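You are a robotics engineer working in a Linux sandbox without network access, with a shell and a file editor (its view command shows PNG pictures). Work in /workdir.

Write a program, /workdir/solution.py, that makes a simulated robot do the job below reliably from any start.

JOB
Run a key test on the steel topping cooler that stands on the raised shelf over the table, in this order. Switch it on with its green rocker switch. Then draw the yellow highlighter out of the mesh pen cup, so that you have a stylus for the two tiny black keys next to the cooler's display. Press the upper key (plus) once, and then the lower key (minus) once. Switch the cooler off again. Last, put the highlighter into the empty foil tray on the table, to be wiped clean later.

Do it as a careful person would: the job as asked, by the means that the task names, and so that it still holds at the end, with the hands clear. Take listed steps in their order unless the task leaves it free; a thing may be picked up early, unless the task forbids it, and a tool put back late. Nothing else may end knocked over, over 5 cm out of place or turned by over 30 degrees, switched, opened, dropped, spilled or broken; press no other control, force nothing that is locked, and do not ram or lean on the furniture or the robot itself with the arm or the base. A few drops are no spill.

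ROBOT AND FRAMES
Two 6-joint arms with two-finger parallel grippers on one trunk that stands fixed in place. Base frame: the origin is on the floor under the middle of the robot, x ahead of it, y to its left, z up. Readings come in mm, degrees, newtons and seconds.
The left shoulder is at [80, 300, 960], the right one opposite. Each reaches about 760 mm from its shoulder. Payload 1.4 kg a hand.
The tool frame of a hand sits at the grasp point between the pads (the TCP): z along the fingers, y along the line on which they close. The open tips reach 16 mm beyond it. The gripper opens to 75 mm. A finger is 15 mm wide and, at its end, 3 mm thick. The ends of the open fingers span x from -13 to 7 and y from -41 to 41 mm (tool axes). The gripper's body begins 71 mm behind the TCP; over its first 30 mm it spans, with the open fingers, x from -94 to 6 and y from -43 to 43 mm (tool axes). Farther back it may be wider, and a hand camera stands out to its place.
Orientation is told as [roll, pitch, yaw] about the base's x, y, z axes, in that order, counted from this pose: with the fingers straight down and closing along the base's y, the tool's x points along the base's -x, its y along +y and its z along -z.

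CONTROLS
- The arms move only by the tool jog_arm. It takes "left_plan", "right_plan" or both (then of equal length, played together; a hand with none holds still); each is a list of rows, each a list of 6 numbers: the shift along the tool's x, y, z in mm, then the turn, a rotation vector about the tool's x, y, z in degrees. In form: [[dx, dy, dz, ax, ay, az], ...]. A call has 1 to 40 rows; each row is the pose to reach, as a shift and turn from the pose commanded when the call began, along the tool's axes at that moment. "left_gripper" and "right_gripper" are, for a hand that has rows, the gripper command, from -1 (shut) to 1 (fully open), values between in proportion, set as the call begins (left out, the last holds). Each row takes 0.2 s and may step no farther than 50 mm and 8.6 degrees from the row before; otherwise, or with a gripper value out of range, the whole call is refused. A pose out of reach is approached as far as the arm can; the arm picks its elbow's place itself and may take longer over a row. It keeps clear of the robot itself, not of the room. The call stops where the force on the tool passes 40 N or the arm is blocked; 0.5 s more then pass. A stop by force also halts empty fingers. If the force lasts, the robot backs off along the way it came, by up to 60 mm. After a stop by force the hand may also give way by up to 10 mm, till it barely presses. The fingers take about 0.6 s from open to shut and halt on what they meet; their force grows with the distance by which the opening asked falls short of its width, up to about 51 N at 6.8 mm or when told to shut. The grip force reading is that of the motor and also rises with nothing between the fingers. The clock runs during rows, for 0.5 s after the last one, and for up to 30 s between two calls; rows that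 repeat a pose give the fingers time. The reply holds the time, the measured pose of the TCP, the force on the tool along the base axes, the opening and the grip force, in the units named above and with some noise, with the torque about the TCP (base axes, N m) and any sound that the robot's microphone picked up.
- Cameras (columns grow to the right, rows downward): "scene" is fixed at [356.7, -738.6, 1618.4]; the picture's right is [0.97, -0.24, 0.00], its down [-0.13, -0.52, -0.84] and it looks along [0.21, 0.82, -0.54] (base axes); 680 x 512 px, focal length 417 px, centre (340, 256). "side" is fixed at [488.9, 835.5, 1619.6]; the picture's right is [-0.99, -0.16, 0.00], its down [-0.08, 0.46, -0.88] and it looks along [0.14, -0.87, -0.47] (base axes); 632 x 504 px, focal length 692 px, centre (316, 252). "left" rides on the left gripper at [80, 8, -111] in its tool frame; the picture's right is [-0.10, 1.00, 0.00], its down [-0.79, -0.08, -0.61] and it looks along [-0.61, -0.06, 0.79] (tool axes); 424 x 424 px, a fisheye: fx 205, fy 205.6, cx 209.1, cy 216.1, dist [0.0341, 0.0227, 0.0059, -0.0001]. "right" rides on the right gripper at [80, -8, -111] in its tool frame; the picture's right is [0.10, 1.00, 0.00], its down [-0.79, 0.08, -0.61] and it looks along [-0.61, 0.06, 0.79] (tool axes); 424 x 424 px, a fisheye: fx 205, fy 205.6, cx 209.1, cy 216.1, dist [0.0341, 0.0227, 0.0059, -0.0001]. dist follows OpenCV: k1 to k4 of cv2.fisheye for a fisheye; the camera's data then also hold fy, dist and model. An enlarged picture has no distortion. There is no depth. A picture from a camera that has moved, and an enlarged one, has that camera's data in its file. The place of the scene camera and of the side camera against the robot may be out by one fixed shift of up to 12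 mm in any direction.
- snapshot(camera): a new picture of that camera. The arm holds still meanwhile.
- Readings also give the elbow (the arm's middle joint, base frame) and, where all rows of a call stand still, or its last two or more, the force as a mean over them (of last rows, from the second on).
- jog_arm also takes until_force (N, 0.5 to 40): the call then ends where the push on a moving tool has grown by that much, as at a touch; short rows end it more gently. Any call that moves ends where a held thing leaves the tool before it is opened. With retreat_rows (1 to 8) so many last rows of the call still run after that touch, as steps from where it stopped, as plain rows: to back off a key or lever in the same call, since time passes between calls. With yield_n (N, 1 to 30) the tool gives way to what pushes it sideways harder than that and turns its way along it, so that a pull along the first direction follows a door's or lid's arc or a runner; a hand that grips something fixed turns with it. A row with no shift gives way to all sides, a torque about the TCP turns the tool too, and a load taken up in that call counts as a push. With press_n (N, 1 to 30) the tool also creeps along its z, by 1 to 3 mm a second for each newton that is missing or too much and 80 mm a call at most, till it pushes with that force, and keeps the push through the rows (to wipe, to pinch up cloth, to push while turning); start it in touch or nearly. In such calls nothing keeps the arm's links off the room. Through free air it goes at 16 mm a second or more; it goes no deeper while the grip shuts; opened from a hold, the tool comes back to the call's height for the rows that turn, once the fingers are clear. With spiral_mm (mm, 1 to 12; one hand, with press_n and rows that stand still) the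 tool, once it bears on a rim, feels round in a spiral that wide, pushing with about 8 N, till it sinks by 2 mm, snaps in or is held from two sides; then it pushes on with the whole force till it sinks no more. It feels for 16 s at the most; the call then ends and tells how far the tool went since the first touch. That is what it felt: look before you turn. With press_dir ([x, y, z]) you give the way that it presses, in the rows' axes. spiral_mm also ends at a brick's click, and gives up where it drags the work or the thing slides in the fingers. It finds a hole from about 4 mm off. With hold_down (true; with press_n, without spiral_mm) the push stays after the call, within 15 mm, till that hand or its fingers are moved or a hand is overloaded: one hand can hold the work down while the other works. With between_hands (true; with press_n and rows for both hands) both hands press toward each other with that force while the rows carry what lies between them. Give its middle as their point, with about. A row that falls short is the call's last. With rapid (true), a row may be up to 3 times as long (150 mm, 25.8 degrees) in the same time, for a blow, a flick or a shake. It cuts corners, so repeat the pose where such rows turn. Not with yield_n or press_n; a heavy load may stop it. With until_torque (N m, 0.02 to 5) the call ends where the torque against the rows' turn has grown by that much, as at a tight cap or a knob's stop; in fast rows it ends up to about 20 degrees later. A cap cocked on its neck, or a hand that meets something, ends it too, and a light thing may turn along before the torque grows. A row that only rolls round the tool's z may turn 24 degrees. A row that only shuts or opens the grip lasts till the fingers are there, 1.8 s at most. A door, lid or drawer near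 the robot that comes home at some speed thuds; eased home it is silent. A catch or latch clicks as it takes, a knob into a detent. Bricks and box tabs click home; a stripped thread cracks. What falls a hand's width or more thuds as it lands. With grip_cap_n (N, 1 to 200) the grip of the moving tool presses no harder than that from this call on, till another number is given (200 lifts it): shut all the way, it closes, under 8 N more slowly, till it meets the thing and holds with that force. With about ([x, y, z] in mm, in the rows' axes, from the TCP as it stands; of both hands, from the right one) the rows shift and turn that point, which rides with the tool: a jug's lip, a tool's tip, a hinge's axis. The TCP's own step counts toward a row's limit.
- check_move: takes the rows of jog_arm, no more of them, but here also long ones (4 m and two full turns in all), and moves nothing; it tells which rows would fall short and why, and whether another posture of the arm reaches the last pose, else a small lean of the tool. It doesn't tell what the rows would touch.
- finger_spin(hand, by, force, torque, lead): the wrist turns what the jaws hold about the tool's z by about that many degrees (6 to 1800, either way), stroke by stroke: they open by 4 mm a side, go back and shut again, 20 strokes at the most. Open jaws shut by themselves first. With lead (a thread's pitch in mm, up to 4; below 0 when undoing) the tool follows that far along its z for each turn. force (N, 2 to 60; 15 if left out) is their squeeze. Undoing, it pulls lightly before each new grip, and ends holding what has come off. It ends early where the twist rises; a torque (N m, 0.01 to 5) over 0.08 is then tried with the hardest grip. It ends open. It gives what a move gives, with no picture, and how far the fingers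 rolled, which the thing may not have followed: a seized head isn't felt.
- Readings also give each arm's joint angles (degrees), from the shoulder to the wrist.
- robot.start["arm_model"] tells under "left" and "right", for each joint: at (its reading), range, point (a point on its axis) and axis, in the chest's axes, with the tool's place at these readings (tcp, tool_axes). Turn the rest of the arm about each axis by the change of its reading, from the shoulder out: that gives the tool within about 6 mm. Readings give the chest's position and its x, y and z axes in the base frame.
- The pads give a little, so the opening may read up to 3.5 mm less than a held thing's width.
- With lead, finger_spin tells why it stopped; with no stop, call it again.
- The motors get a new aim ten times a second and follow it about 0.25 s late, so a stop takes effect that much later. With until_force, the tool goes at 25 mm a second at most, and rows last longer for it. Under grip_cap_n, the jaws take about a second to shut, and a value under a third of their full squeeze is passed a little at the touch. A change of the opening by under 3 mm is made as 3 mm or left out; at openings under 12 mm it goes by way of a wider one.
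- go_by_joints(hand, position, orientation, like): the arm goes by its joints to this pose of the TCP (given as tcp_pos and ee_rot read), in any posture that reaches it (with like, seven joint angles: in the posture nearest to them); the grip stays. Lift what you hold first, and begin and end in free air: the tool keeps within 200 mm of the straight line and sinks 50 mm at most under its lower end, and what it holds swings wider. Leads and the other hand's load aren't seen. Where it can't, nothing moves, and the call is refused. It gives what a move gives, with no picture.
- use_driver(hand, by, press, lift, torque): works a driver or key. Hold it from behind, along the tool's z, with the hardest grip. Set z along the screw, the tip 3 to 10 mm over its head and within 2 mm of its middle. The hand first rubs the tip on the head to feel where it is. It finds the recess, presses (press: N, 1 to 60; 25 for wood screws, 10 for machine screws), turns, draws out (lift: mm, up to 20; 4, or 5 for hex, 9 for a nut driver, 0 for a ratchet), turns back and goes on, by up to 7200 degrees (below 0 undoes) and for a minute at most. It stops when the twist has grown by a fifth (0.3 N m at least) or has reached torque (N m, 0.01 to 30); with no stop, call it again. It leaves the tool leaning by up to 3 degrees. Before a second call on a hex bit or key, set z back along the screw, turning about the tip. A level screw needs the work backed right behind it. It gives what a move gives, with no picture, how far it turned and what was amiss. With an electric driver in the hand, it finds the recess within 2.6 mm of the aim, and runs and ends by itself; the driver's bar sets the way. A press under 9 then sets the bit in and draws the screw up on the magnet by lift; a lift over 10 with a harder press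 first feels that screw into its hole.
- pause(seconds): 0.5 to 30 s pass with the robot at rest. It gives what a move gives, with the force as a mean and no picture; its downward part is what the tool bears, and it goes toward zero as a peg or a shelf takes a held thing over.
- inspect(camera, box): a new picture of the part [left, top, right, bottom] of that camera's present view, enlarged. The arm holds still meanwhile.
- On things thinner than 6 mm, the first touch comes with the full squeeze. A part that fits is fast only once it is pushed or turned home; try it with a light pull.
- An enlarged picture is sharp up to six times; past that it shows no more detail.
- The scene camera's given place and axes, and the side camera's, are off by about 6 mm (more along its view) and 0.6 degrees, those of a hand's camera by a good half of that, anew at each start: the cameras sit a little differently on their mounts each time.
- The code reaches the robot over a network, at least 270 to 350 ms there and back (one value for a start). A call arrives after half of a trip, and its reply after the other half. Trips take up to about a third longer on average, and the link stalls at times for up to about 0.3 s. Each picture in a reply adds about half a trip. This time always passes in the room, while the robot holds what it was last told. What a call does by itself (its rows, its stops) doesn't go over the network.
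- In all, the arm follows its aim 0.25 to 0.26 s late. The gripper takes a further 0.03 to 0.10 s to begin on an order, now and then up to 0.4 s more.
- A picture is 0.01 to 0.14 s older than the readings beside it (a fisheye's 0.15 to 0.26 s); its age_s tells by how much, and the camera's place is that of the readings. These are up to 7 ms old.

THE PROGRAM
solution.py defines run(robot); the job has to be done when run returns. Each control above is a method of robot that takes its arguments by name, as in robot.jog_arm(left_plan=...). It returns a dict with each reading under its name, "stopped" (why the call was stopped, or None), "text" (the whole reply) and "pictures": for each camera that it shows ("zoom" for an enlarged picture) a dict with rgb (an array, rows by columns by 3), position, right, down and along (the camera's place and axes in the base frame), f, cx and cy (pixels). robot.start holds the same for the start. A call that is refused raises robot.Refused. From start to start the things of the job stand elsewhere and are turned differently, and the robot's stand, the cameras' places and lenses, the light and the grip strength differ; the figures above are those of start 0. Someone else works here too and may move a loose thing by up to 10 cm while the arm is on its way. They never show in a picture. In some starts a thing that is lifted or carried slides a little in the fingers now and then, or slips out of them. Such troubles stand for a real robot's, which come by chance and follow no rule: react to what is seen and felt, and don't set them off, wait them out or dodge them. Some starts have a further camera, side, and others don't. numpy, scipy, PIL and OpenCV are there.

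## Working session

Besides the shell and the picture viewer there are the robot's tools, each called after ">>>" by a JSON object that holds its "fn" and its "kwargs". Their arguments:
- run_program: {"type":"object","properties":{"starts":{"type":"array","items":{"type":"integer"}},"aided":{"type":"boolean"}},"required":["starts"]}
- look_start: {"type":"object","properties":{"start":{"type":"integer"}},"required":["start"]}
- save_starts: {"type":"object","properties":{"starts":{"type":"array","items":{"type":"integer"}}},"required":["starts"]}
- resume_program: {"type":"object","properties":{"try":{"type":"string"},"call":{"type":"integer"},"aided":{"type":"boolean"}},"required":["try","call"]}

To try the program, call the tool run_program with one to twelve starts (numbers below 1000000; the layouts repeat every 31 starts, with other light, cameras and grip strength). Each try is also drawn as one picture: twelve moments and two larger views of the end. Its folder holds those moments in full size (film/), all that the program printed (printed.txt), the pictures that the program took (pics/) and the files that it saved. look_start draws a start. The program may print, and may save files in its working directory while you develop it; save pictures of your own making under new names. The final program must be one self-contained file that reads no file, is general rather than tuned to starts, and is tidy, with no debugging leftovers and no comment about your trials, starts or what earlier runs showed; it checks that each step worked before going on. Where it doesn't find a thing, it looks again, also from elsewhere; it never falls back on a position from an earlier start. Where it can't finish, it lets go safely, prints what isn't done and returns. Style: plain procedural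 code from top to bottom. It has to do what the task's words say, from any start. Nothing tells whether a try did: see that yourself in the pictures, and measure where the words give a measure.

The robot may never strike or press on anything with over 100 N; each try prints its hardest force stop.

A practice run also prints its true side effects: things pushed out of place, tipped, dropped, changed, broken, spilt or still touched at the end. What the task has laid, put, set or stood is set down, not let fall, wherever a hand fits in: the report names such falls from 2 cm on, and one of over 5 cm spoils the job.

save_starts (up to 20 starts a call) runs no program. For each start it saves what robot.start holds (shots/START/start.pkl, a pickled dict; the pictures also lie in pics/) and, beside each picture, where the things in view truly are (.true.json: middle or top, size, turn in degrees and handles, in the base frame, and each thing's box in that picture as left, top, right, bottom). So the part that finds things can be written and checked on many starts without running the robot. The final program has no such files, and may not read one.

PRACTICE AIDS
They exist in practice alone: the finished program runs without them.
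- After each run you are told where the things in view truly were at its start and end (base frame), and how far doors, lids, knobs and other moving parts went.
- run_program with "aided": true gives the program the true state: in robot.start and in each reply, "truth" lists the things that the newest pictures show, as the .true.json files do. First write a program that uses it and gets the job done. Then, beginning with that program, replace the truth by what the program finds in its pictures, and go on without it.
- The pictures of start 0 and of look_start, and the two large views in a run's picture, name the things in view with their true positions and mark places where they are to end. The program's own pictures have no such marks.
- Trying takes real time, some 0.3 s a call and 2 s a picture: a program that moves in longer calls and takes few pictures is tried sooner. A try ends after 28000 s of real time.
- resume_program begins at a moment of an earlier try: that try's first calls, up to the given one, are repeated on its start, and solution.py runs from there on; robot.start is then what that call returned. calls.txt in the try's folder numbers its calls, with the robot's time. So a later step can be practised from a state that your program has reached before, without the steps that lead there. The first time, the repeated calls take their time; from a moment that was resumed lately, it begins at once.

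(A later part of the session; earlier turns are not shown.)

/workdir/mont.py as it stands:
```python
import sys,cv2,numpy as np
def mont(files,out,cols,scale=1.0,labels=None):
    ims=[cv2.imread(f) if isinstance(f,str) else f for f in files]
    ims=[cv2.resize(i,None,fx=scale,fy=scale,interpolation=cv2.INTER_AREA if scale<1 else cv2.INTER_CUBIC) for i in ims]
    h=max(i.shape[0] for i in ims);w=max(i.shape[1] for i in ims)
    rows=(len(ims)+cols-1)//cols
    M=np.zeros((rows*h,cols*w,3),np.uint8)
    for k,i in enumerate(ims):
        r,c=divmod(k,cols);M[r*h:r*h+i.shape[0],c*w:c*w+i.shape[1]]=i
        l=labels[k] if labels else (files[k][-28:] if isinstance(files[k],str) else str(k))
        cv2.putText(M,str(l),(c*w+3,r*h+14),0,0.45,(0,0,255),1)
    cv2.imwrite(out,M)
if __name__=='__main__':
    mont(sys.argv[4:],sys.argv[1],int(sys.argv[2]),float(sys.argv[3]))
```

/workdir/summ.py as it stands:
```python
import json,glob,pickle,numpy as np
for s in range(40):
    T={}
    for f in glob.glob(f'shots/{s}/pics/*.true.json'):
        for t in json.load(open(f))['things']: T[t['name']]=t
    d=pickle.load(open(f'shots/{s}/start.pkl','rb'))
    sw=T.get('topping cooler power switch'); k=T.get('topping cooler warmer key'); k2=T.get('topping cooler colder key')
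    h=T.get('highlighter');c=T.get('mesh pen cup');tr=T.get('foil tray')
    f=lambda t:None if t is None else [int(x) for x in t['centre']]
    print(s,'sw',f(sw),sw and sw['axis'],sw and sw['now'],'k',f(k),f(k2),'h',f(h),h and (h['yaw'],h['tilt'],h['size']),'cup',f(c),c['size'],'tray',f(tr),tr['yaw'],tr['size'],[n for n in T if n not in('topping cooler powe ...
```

View /workdir/v/a.png

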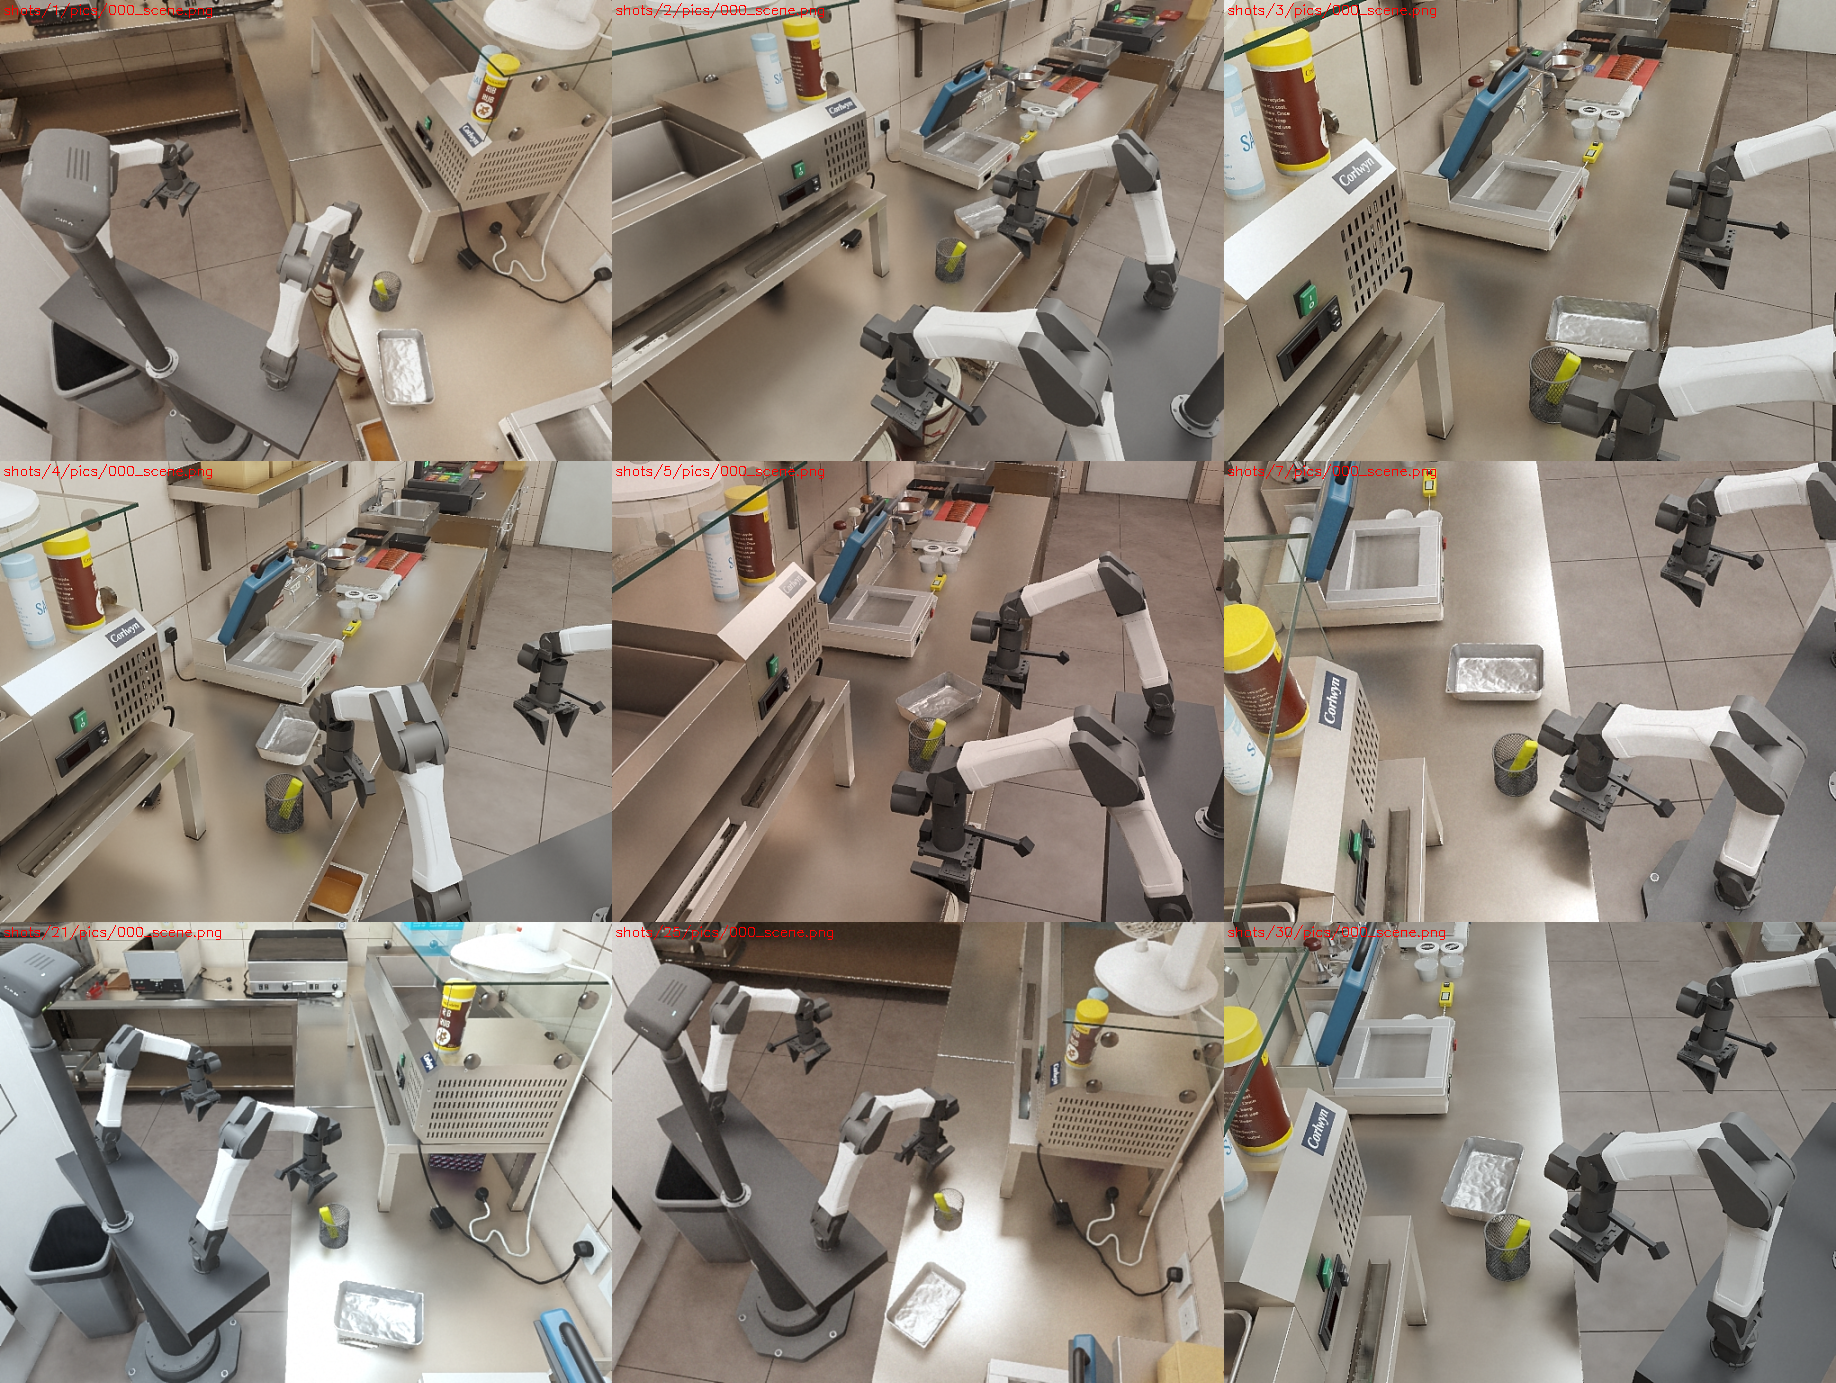

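View /workdir/v/b.png

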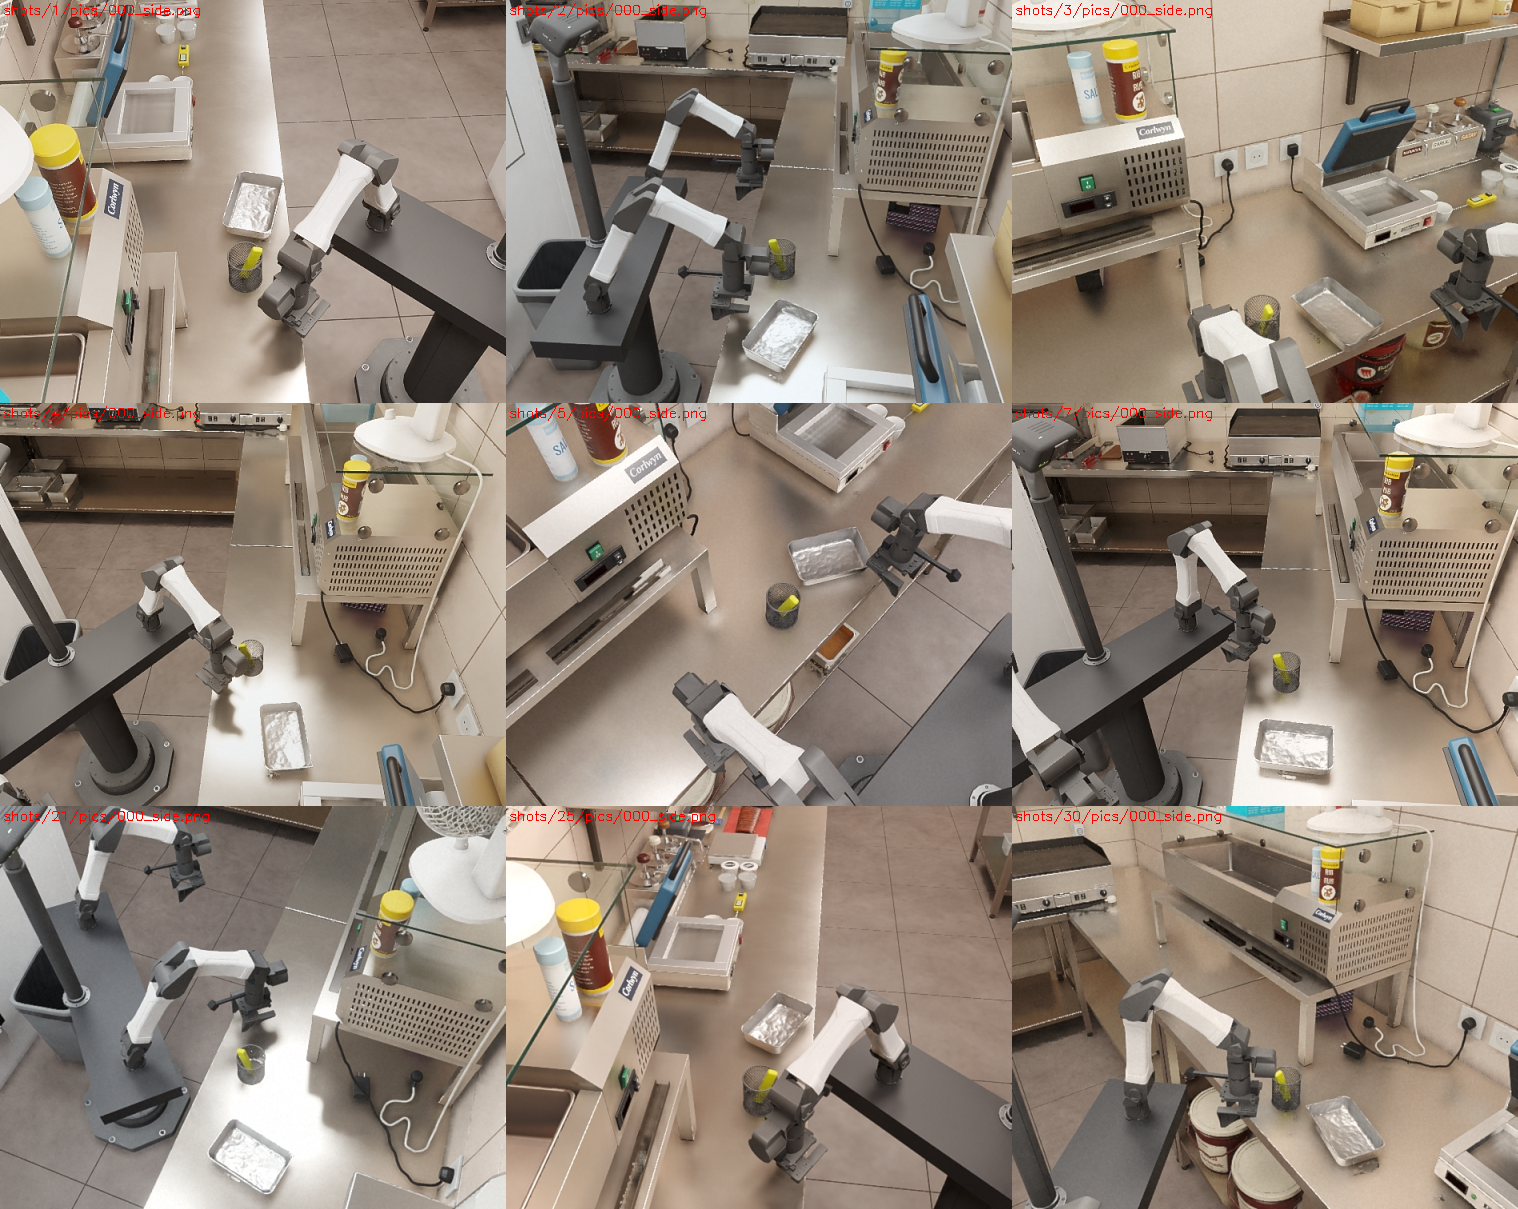

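```bash
cd /workdir
cat > reach.py <<'E'
import json,glob,pickle,numpy as np
for s in range(31):
    T={}
    for f in glob.glob(f'shots/{s}/pics/*.true.json'):
        for t in json.load(open(f))['things']: T[t['name']]=t
    d=pickle.load(open(f'shots/{s}/start.pkl','rb'))
    sw=T['topping cooler power switch']; p=np.array(sw['handles'][0])+[0,0,8]
    out=[]
    for h in('left','right'):
        m=d['arm_model'][h]; b=np.array(m['point'][0])
        r=lambda p:np.hypot(np.hypot(*(np.array(p[:2])-b[:2]))-20,p[2]-960)
        out.append((round(r(p)),round(r(T['highlighter']['centre'])),round(r(T['foil tray']['centre']))))
    P=np.array(d['arm_model']['left']['point'])
    print(s,out,np.round(np.linalg.norm(np.diff(P,axis=0),axis=1),1),d['left_tcp_pos'],d['right_tcp_pos'])
E
python3 reach.py
```

```text
0 [(743, 569, 729), (993, 625, 632)] [ 45.5   0.  264.  252.3  83.8  53. ] [393.8, 302.8, 895.1] [397.9, -300.1, 884.2]
1 [(1012, 811, 887), (740, 358, 326)] [ 45.5   0.  264.  252.2  83.8  53. ] [396.3, 300.2, 885.0] [397.1, -301.5, 883.9]
2 [(768, 624, 839), (886, 513, 509)] [ 45.5   0.  264.  252.2  83.9  53. ] [396.2, 297.2, 886.2] [397.7, -299.6, 884.3]
3 [(775, 542, 611), (1057, 676, 569)] [ 45.5   0.  264.  252.2  83.8  53. ] [397.3, 302.9, 885.4] [396.8, -297.1, 883.9]
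4 [(627, 382, 625), (1133, 789, 858)] [ 45.5   0.  264.  252.3  83.8  53. ] [397.6, 299.9, 884.8] [397.5, -298.8, 883.0]
5 [(731, 577, 737), (921, 548, 524)] [ 45.5   0.  264.  252.2  83.9  53. ] [398.2, 297.5, 885.2] [397.0, -299.0, 884.1]
6 [(771, 540, 677), (1052, 672, 595)] [ 45.5   0.  264.  252.2  83.8  53. ] [397.3, 302.9, 885.4] [398.5, -297.2, 884.6]
7 [(604, 408, 605), (1072, 732, 741)] [ 45.5   0.  264.  252.3  83.8  53. ] [305.6, 302.3, 884.8] [397.6, -298.2, 884.1]
8 [(744, 612, 769), (897, 531, 546)] [ 45.5   0.  264.  252.3  83.8  53. ] [398.3, 297.4, 885.4] [398.4, -298.8, 884.2]
9 [(779, 591, 692), (955, 575, 488)] [ 45.5   0.  264.  252.3  83.8  53. ] [397.2, 303.2, 885.3] [397.6, -300.0, 884.2]
10 [(770, 588, 747), (983, 610, 524)] [ 45.5   0.  264.  252.2  83.9  52.9] [396.7, 297.2, 884.7] [396.2, -299.2, 884.1]
11 [(779, 614, 790), (935, 561, 484)] [ 45.5   0.  264.  252.2  83.9  53. ] [397.7, 297.3, 885.0] [396.9, -297.7, 884.3]
12 [(736, 578, 751), (932, 559, 532)] [ 45.5   0.  263.9 252.3  83.9  53. ] [398.2, 297.2, 884.8] [396.9, -299.3, 884.0]
13 [(783, 592, 753), (951, 570, 442)] [ 45.5   0.  264.  252.3  83.9  53. ] [398.2, 299.1, 887.2] [398.3, -299.4, 885.7]
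14 [(629, 396, 637), (1119, 772, 850)] [ 45.5   0.  264.  252.3  83.9  53. ] [306.2, 300.0, 884.8] [397.4, -298.6, 884.2]
15 [(767, 594, 772), (949, 574, 528)] [ 45.5   0.  264.  252.2  84.   53. ] [398.5, 297.2, 884.7] [396.9, -296.6, 883.8]
16 [(764, 525, 675), (1012, 623, 468)] [ 45.5   0.  263.9 252.3  83.8  53. ] [396.6, 302.9, 885.0] [396.7, -299.0, 884.1]
17 [(760, 568, 815), (969, 589, 585)] [ 45.5   0.  264.  252.2  83.9  53. ] [397.7, 302.7, 884.4] [395.8, -299.1, 883.8]
18 [(760, 588, 687), (967, 595, 531)] [ 45.5   0.  264.  252.2  83.9  53. ] [397.5, 297.4, 885.4] [397.6, -299.4, 884.2]
19 [(760, 606, 805), (913, 539, 506)] [ 45.5   0.  263.9 252.3  83.9  53. ] [397.2, 297.0, 884.4] [397.6, -300.5, 883.1]
20 [(753, 614, 805), (898, 529, 512)] [ 45.5   0.  264.  252.2  83.9  53. ] [393.5, 298.2, 892.0] [397.0, -299.5, 884.3]
21 [(967, 800, 1013), (695, 322, 446)] [ 45.5   0.  264.  252.2  83.8  53. ] [397.1, 298.3, 886.0] [398.8, -300.8, 884.4]
22 [(585, 399, 595), (1068, 740, 810)] [ 45.5   0.  264.  252.3  83.9  53. ] [305.3, 300.9, 885.0] [398.2, -299.2, 884.3]
23 [(769, 595, 812), (982, 613, 579)] [ 45.5   0.  264.  252.2  83.9  53. ] [396.8, 297.3, 885.6] [398.7, -297.0, 884.4]
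24 [(629, 399, 503), (1117, 771, 748)] [ 45.5   0.  264.  252.2  84.   53. ] [307.5, 302.2, 884.9] [397.1, -299.8, 884.0]
25 [(1000, 796, 910), (699, 313, 323)] [ 45.5   0.  264.  252.3  83.8  53. ] [398.1, 299.6, 884.8] [398.3, -299.7, 884.4]
26 [(745, 558, 699), (992, 617, 561)] [ 45.5   0.  263.9 252.3  83.9  53. ] [397.5, 302.7, 885.8] [397.6, -298.6, 884.4]
27 [(600, 421, 592), (1059, 724, 781)] [ 45.5   0.  264.  252.2  83.9  53. ] [306.2, 299.4, 884.9] [397.9, -298.9, 884.3]
28 [(760, 575, 799), (1005, 634, 689)] [ 45.5   0.  264.  252.2  83.9  53. ] [394.7, 302.6, 894.8] [395.9, -298.6, 883.8]
29 [(738, 581, 739), (920, 546, 475)] [ 45.5   0.  264.  252.2  83.9  53. ] [396.3, 298.5, 884.9] [397.4, -298.4, 884.0]
30 [(623, 386, 549), (1122, 778, 798)] [ 45.5   0.  264.  252.2  83.9  52.9] [306.4, 302.7, 884.5] [397.4, -300.2, 883.9]
```

```bash
cd /workdir; mkdir -p dev; cat > dev/lib.py <<'E'
import numpy as np, cv2, pickle, time
from scipy.spatial.transform import Rotation as Rot
from scipy.optimize import least_squares

R0 = np.diag([-1.0, 1.0, -1.0])
def unit(v):
    v = np.asarray(v, float); return v / np.linalg.norm(v)
def rv(v): return Rot.from_rotvec(np.radians(v)).as_matrix()
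def vr(R): return np.degrees(Rot.from_matrix(R).as_rotvec())
def pose(R, p):
    T = np.eye(4); T[:3, :3] = R; T[:3, 3] = p; return T
def inv(T): return pose(T[:3, :3].T, -T[:3, :3].T @ T[:3, 3])
def ap(T, p): return np.asarray(p, float) @ T[:3, :3].T + T[:3, 3]
def rpy(e): return Rot.from_euler('xyz', e, degrees=True).as_matrix() @ R0
def to_rpy(R): return Rot.from_matrix(R @ R0.T).as_euler('xyz', degrees=True)
def tool(r, h): return pose(rpy(r[h + '_ee_rot']), r[h + '_tcp_pos'])
def frame(z, y):
    z = unit(z); x = unit(np.cross(y, z)); return np.c_[x, np.cross(z, x), z]
def cam_pose(p): 
    R = Rot.from_matrix(np.c_[p['right'], p['down'], p['along']]).as_matrix()
    return pose(R, p['position'])
IDX = [0, 1, 3, 4, 5, 6]
class Arm:
    def __init__(s, start, h):
        m = start['arm_model'][h]; c = np.array(start['chest position'])
        s.at = np.array(m['at'])[IDX]; s.rng = np.array(m['range'])[IDX]
        s.pt = np.array(m['point'])[IDX] + c; s.ax = np.array([unit(a) for a in np.array(m['axis'])[IDX]])
        s.T0 = pose(Rot.from_matrix(np.array(m['tool_axes']).T).as_matrix(), np.array(m['tcp']) + c)
    def links(s, q):
        T = np.eye(4); out = []
        for i in range(6):
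            R = cv2.Rodrigues(s.ax[i] * np.radians(q[i] - s.at[i]))[0]
            T = T @ pose(R, s.pt[i] - R @ s.pt[i]); out.append(T)
        return out
    def fk(s, q): return s.links(q)[-1] @ s.T0
    def ik(s, T, q0, w=3.0, elbow=16):
        lo = s.rng[:, 0] + 1; hi = s.rng[:, 1] - 1; lo[2] = elbow
        def f(q):
            F = s.fk(q); return np.r_[F[:3, 3] - T[:3, 3], w * vr(F[:3, :3] @ T[:3, :3].T)]
        r = least_squares(f, np.clip(q0, lo + .01, hi - .01), bounds=(lo, hi), max_nfev=60)
        return r.x, np.linalg.norm(r.fun)
def joints(r, h): return np.array(r[h + '_joint angles'])[IDX]

class Bot:
    def __init__(s, robot):
        s.robot = robot; s.r = robot.start; s.arm = {h: Arm(robot.start, h) for h in ('left', 'right')}; s.log = []
    def rec(s, r, tag):
        s.r = r; s.log.append((tag, r)); return r
    def T(s, h): return tool(s.r, h)
    def q(s, h): return joints(s.r, h)
    def jog(s, h, rows, grip=None, tag='jog', **kw):
        a = {h + '_plan': [[float(x) for x in r] for r in rows]}
        if grip is not None: a[h + '_gripper'] = grip
        return s.rec(s.robot.jog_arm(**a, **kw), tag)
    def follow(s, h, Ts, base=None, **kw):
        B = inv(s.T(h) if base is None else base)
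        rows = [np.r_[(B @ T)[:3, 3], vr((B @ T)[:3, :3])] for T in Ts]
        return s.jog(h, rows, **kw)
    def line(s, h, T, step=30, hold=2, **kw):
        A = s.T(h); w = vr(A[:3, :3].T @ T[:3, :3]); d = T[:3, 3] - A[:3, 3]
        n = int(max(1, np.ceil(np.linalg.norm(d) / step), np.ceil(np.linalg.norm(w) / 7)))
        Ts = [pose(A[:3, :3] @ rv(w * k / n), A[:3, 3] + d * k / n) for k in range(1, n + 1)]
        return s.follow(h, Ts + [T] * hold, **kw)
    def jline(s, h, q1, hold=2, **kw):
        a = s.arm[h]; q0 = s.q(h)
        for n in range(1, 60):
            Ts = [a.fk(q0 + (q1 - q0) * k / n) for k in range(n + 1)]
            if all(np.linalg.norm(A[:3, 3] - B[:3, 3]) < 40 and np.linalg.norm(vr(A[:3, :3].T @ B[:3, :3])) < 7.5 for A, B in zip(Ts, Ts[1:])): break
        return s.follow(h, Ts[1:] + [Ts[-1]] * hold, base=Ts[0], **kw)
    def snap(s, cam, tag='snap'):
        r = s.robot.snapshot(camera=cam); s.log.append((tag, r)); return r['pictures'][cam]
    def zoom(s, cam, box, tag='zoom'):
        r = s.robot.inspect(camera=cam, box=[int(b) for b in box]); s.log.append((tag, r)); return r['pictures']['zoom']
    def save(s):
        pickle.dump(s.log, open('log.pkl', 'wb'))
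def project(p, X):
    c = ap(inv(cam_pose(p)), np.atleast_2d(X))
    if p.get('model') == 'fisheye':
        r = np.hypot(c[:, 0], c[:, 1]) + 1e-9; th = np.arctan2(r, c[:, 2]); k = p['dist']
        td = th * (1 + k[0] * th**2 + k[1] * th**4 + k[2] * th**6 + k[3] * th**8)
        return np.c_[p['cx'] + p['f'] * td * c[:, 0] / r, p['cy'] + p['fy'] * td * c[:, 1] / r]
    return np.c_[p['cx'] + p['f'] * c[:, 0] / c[:, 2], p['cy'] + p.get('fy', p['f']) * c[:, 1] / c[:, 2]]
def truth(r):
    t = r['truth']
    if isinstance(t, dict): t = t['things']
    return {x['name']: x for x in t}
E
cat > dev/e1.py <<'E'
def run(robot):
    b = Bot(robot); h = 'left'; a = b.arm[h]
    print(robot.start.keys()); print(robot.start['truth'])
    tr = truth(robot.start)
    sw = np.array(tr['topping cooler power switch']['centre']); ly = np.array(tr['topping cooler power switch']['axis']); n = np.cross(ly, [0, 0, 1])
    try:
        u = project(robot.start['pictures']['side'], tr['highlighter']['centre'])[0]
        z = b.zoom('side', [u[0] - 55, u[1] - 55, u[0] + 55, u[1] + 55]); print(b.log[-1][1]['text'], b.log[-1][1].keys(), {k: v for k, v in z.items() if k != 'rgb'}, z['rgb'].shape)
        u = project(robot.start['pictures']['side'], sw - [0, 0, 30])[0]
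        b.zoom('side', [u[0] - 55, u[1] - 55, u[0] + 55, u[1] + 55])
        T = b.T(h); T[:3, 3] += [-30, 0, 150]
        r = b.line(h, T); print(r['text'], r['pictures'].keys())
        for dist, dz, pitch, roll in [(200, -20, 0, 0), (130, -30, -15, 0), (130, -30, 10, 0), (130, -20, 10, 90), (130, -20, 10, -90)]:
            zz = n * np.cos(np.radians(pitch)) + np.array([0, 0, 1]) * np.sin(np.radians(pitch))
            T = pose(frame(zz, ly) @ rv([0, 0, roll]), sw - n * dist + [0, 0, dz])
            q, e = a.ik(T, b.q(h)); print('ik', q.round(1), e)
            r = b.jline(h, q); print(r['text'])
            print('err', (b.T(h)[:3, 3] - a.fk(q)[:3, 3]).round(1), vr(b.T(h)[:3, :3] @ a.fk(q)[:3, :3].T).round(1), 'fk', (a.fk(b.q(h))[:3, 3] - b.T(h)[:3, 3]).round(1))
            p = b.snap(h)
            u = project(p, sw - [0, 0, 30])[0]
            z = b.zoom(h, [u[0] - 60, u[1] - 60, u[0] + 60, u[1] + 60]); print({k: v for k, v in z.items() if k != 'rgb'}, z['rgb'].shape)
    finally:
        b.save()
E
cat > mk.sh <<'E'
#!/bin/bash
cat dev/lib.py "$@" > solution.py
E
chmod +x mk.sh; ./mk.sh dev/e1.py
```

```text
(no output)
```

>>> {"fn": "run_program", "kwargs": {"starts": [0], "aided": true}}

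```text
start 0: the program ran to its end; ended at 27 s after 18 calls; force stops 0; side effects: none; picture: runs/003_start0/film.png
truly, at the start (base frame, mm): topping cooler power switch middle [760.0, 372.0, 1250.0], turned to -7.0 degrees (shut -7.0, open 7.0); highlighter middle [595.0, 58.0, 914.0], turned 7.0 degrees; topping cooler warmer key middle [761.0, 342.0, 1210.0], slid to -0.0 (shut 0.0, open 2.0); topping cooler colder key middle [761.0, 342.0, 1191.0], slid to -0.0 (shut 0.0, open 2.0); foil tray middle [678.0, -114.0, 871.0], turned 22.0 degrees; mesh pen cup middle [608.0, 62.0, 899.0], turned 7.0 degrees; pan divider bar middle [736.0, 400.0, 1115.0], turned 8.0 degrees
truly, at the end (base frame, mm): topping cooler power switch middle [760.0, 372.0, 1250.0], turned to -7.0 degrees (shut -7.0, open 7.0); highlighter middle [595.0, 58.0, 914.0], turned 7.0 degrees; topping cooler warmer key middle [761.0, 342.0, 1210.0], slid to -0.0 (shut 0.0, open 2.0); topping cooler colder key middle [761.0, 342.0, 1191.0], slid to -0.0 (shut 0.0, open 2.0); foil tray middle [678.0, -114.0, 871.0], turned 22.0 degrees; pan divider bar middle [736.0, 400.0, 1115.0], turned 8.0 degrees; salt shaker middle [856.0, 339.0, 1407.0], turned -53.0 degrees; spice shaker middle [847.0, 262.0, 1415.0], turned -45.0 degrees; pan divider bar middle [697.0, 718.0, 1115.0], turned 6.0 degrees; mesh pen cup middle [608.0, 62.0, 899.0], turned 7.0 degrees; desk fan speed dial middle [917.0, 392.0, 1570.0], turned to 0.0 degrees (shut 0.0, open 180.0)
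truly, parts that move: topping cooler power switch turns from -7 (shut) to 7 (open) degrees: -7 at the start, -7 to -7 on the way, -7 at the end; topping cooler warmer key slides from 0 (shut) to 2 (open) mm: -0 at the start, -0 to -0 on the way, -0 at the end; topping cooler colder key slides from 0 (shut) to 2 (open) mm: -0 at the start, -0 to -0 on the way, -0 at the end; desk fan speed dial turns from 0 (shut) to 180 (open) degrees: 0 at the start, 0 to 0 on the way, 0 at the end
0.7069, -0.1635,  0.6882]), 'along': array([0.6941, 0.0271, 0.7194]), 'f': 605.7, 'cx': 219.5, 'cy': 465.4, 'age_s': 0.185} (424, 424, 3)
ik [  0.9  15.4  94.4 -29.9  97.7 -91.4] 1.6733992794713417e-12
clock: 18.4
left_tcp_pos: [626.3, 356.8, 1239.5]
left_ee_rot: [100.9, -0.1, -83.1]
left_ft_force: [0.2, -0.2, 1.2]
left_mean force: [-0.09, 0.81, 2.02]
left_ft_torque: [-0.02, 0.06, -0.04]
left_grip_width: 74.9
left_grasp_force: 0.1
left_joint angles: [1.0, 14.4, 0.0, 94.3, -29.8, 97.8, -91.4]
left_elbow: [145.9, 299.0, 1216.1]
right_tcp_pos: [398.0, -300.0, 884.3]
right_ee_rot: [-0.6, -0.3, 0.4]
right_ft_force: [-0.3, -0.6, 1.0]
right_mean force: [0.0, -0.08, -0.12]
right_ft_torque: [-0.01, 0.0, 0.0]
right_grip_width: 74.9
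right_grasp_force: 0.0
right_joint angles: [0.3, 26.8, 0.0, 93.4, 59.6, 90.6, -0.1]
right_elbow: [198.9, -298.8, 1196.2]
left joints allow a turn about the tool's z of: [20.0, -200.0]
chest position: [0.3, -0.2, 960.2]
chest axes: [[1.0, 0.0, 0.0], [0.0, 1.0, 0.0], [0.0, 0.0, 1.0]]
err [-5.   0.4  9.5] [ 0.  -0.9 -0. ] fk [ 0.3 -0.8  0.5]
{'position': array([ 507.6,  423.3, 1225.5]), 'right': array([-0.176 , -0.1192,  0.9771]), 'down': array([-0.4865, -0.8524, -0.1917]), 'along': array([ 0.8557, -0.5091,  0.092 ]), 'f': 599.6, 'cx': 341.8, 'cy': 435.7, 'age_s': 0.204} (424, 424, 3)
ik [-11.3  14.8  95.1 -30.   85.7  90.8] 1.3696761277839127e-13
clock: 25.8
left_tcp_pos: [631.0, 354.1, 1229.5]
left_ee_rot: [-100.3, -0.5, 97.0]
left_ft_force: [0.8, -1.3, 1.4]
left_mean force: [0.79, -0.05, 0.83]
left_ft_torque: [0.04, -0.01, -0.01]
left_grip_width: 74.9
left_grasp_force: 0.0
left_joint angles: [-11.0, 14.8, 0.0, 95.4, -30.5, 86.1, 90.2]
left_elbow: [145.8, 317.0, 1214.9]
right_tcp_pos: [398.0, -300.0, 884.3]
right_ee_rot: [-0.6, -0.3, 0.4]
right_ft_force: [-1.0, -0.7, 0.1]
right_mean force: [-0.07, 0.17, -0.21]
right_ft_torque: [0.01, -0.02, 0.02]
right_grip_width: 74.9
right_grasp_force: 0.1
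right_joint angles: [0.3, 26.8, 0.0, 93.4, 59.6, 90.6, -0.1]
right_elbow: [198.9, -298.8, 1196.2]
left joints allow a turn about the tool's z of: [200.0, -20.0]
chest position: [0.3, -0.2, 960.2]
chest axes: [[1.0, 0.0, 0.0], [0.0, 1.0, 0.0], [0.0, 0.0, 1.0]]
err [-0.3 -2.3 -0.5] [ 0.5 -0.2  0.1] fk [0.5 0.4 0.1]
{'position': array([ 534.7,  261.5, 1202. ]), 'right': array([ 0.1638,  0.1276, -0.9782]), 'down': array([-0.7085,  0.7052, -0.0266]), 'along': array([0.6864, 0.6974, 0.2059]), 'f': 596.5, 'cx': 111.2, 'cy': 450.4, 'age_s': 0.2} (424, 424, 3)
```

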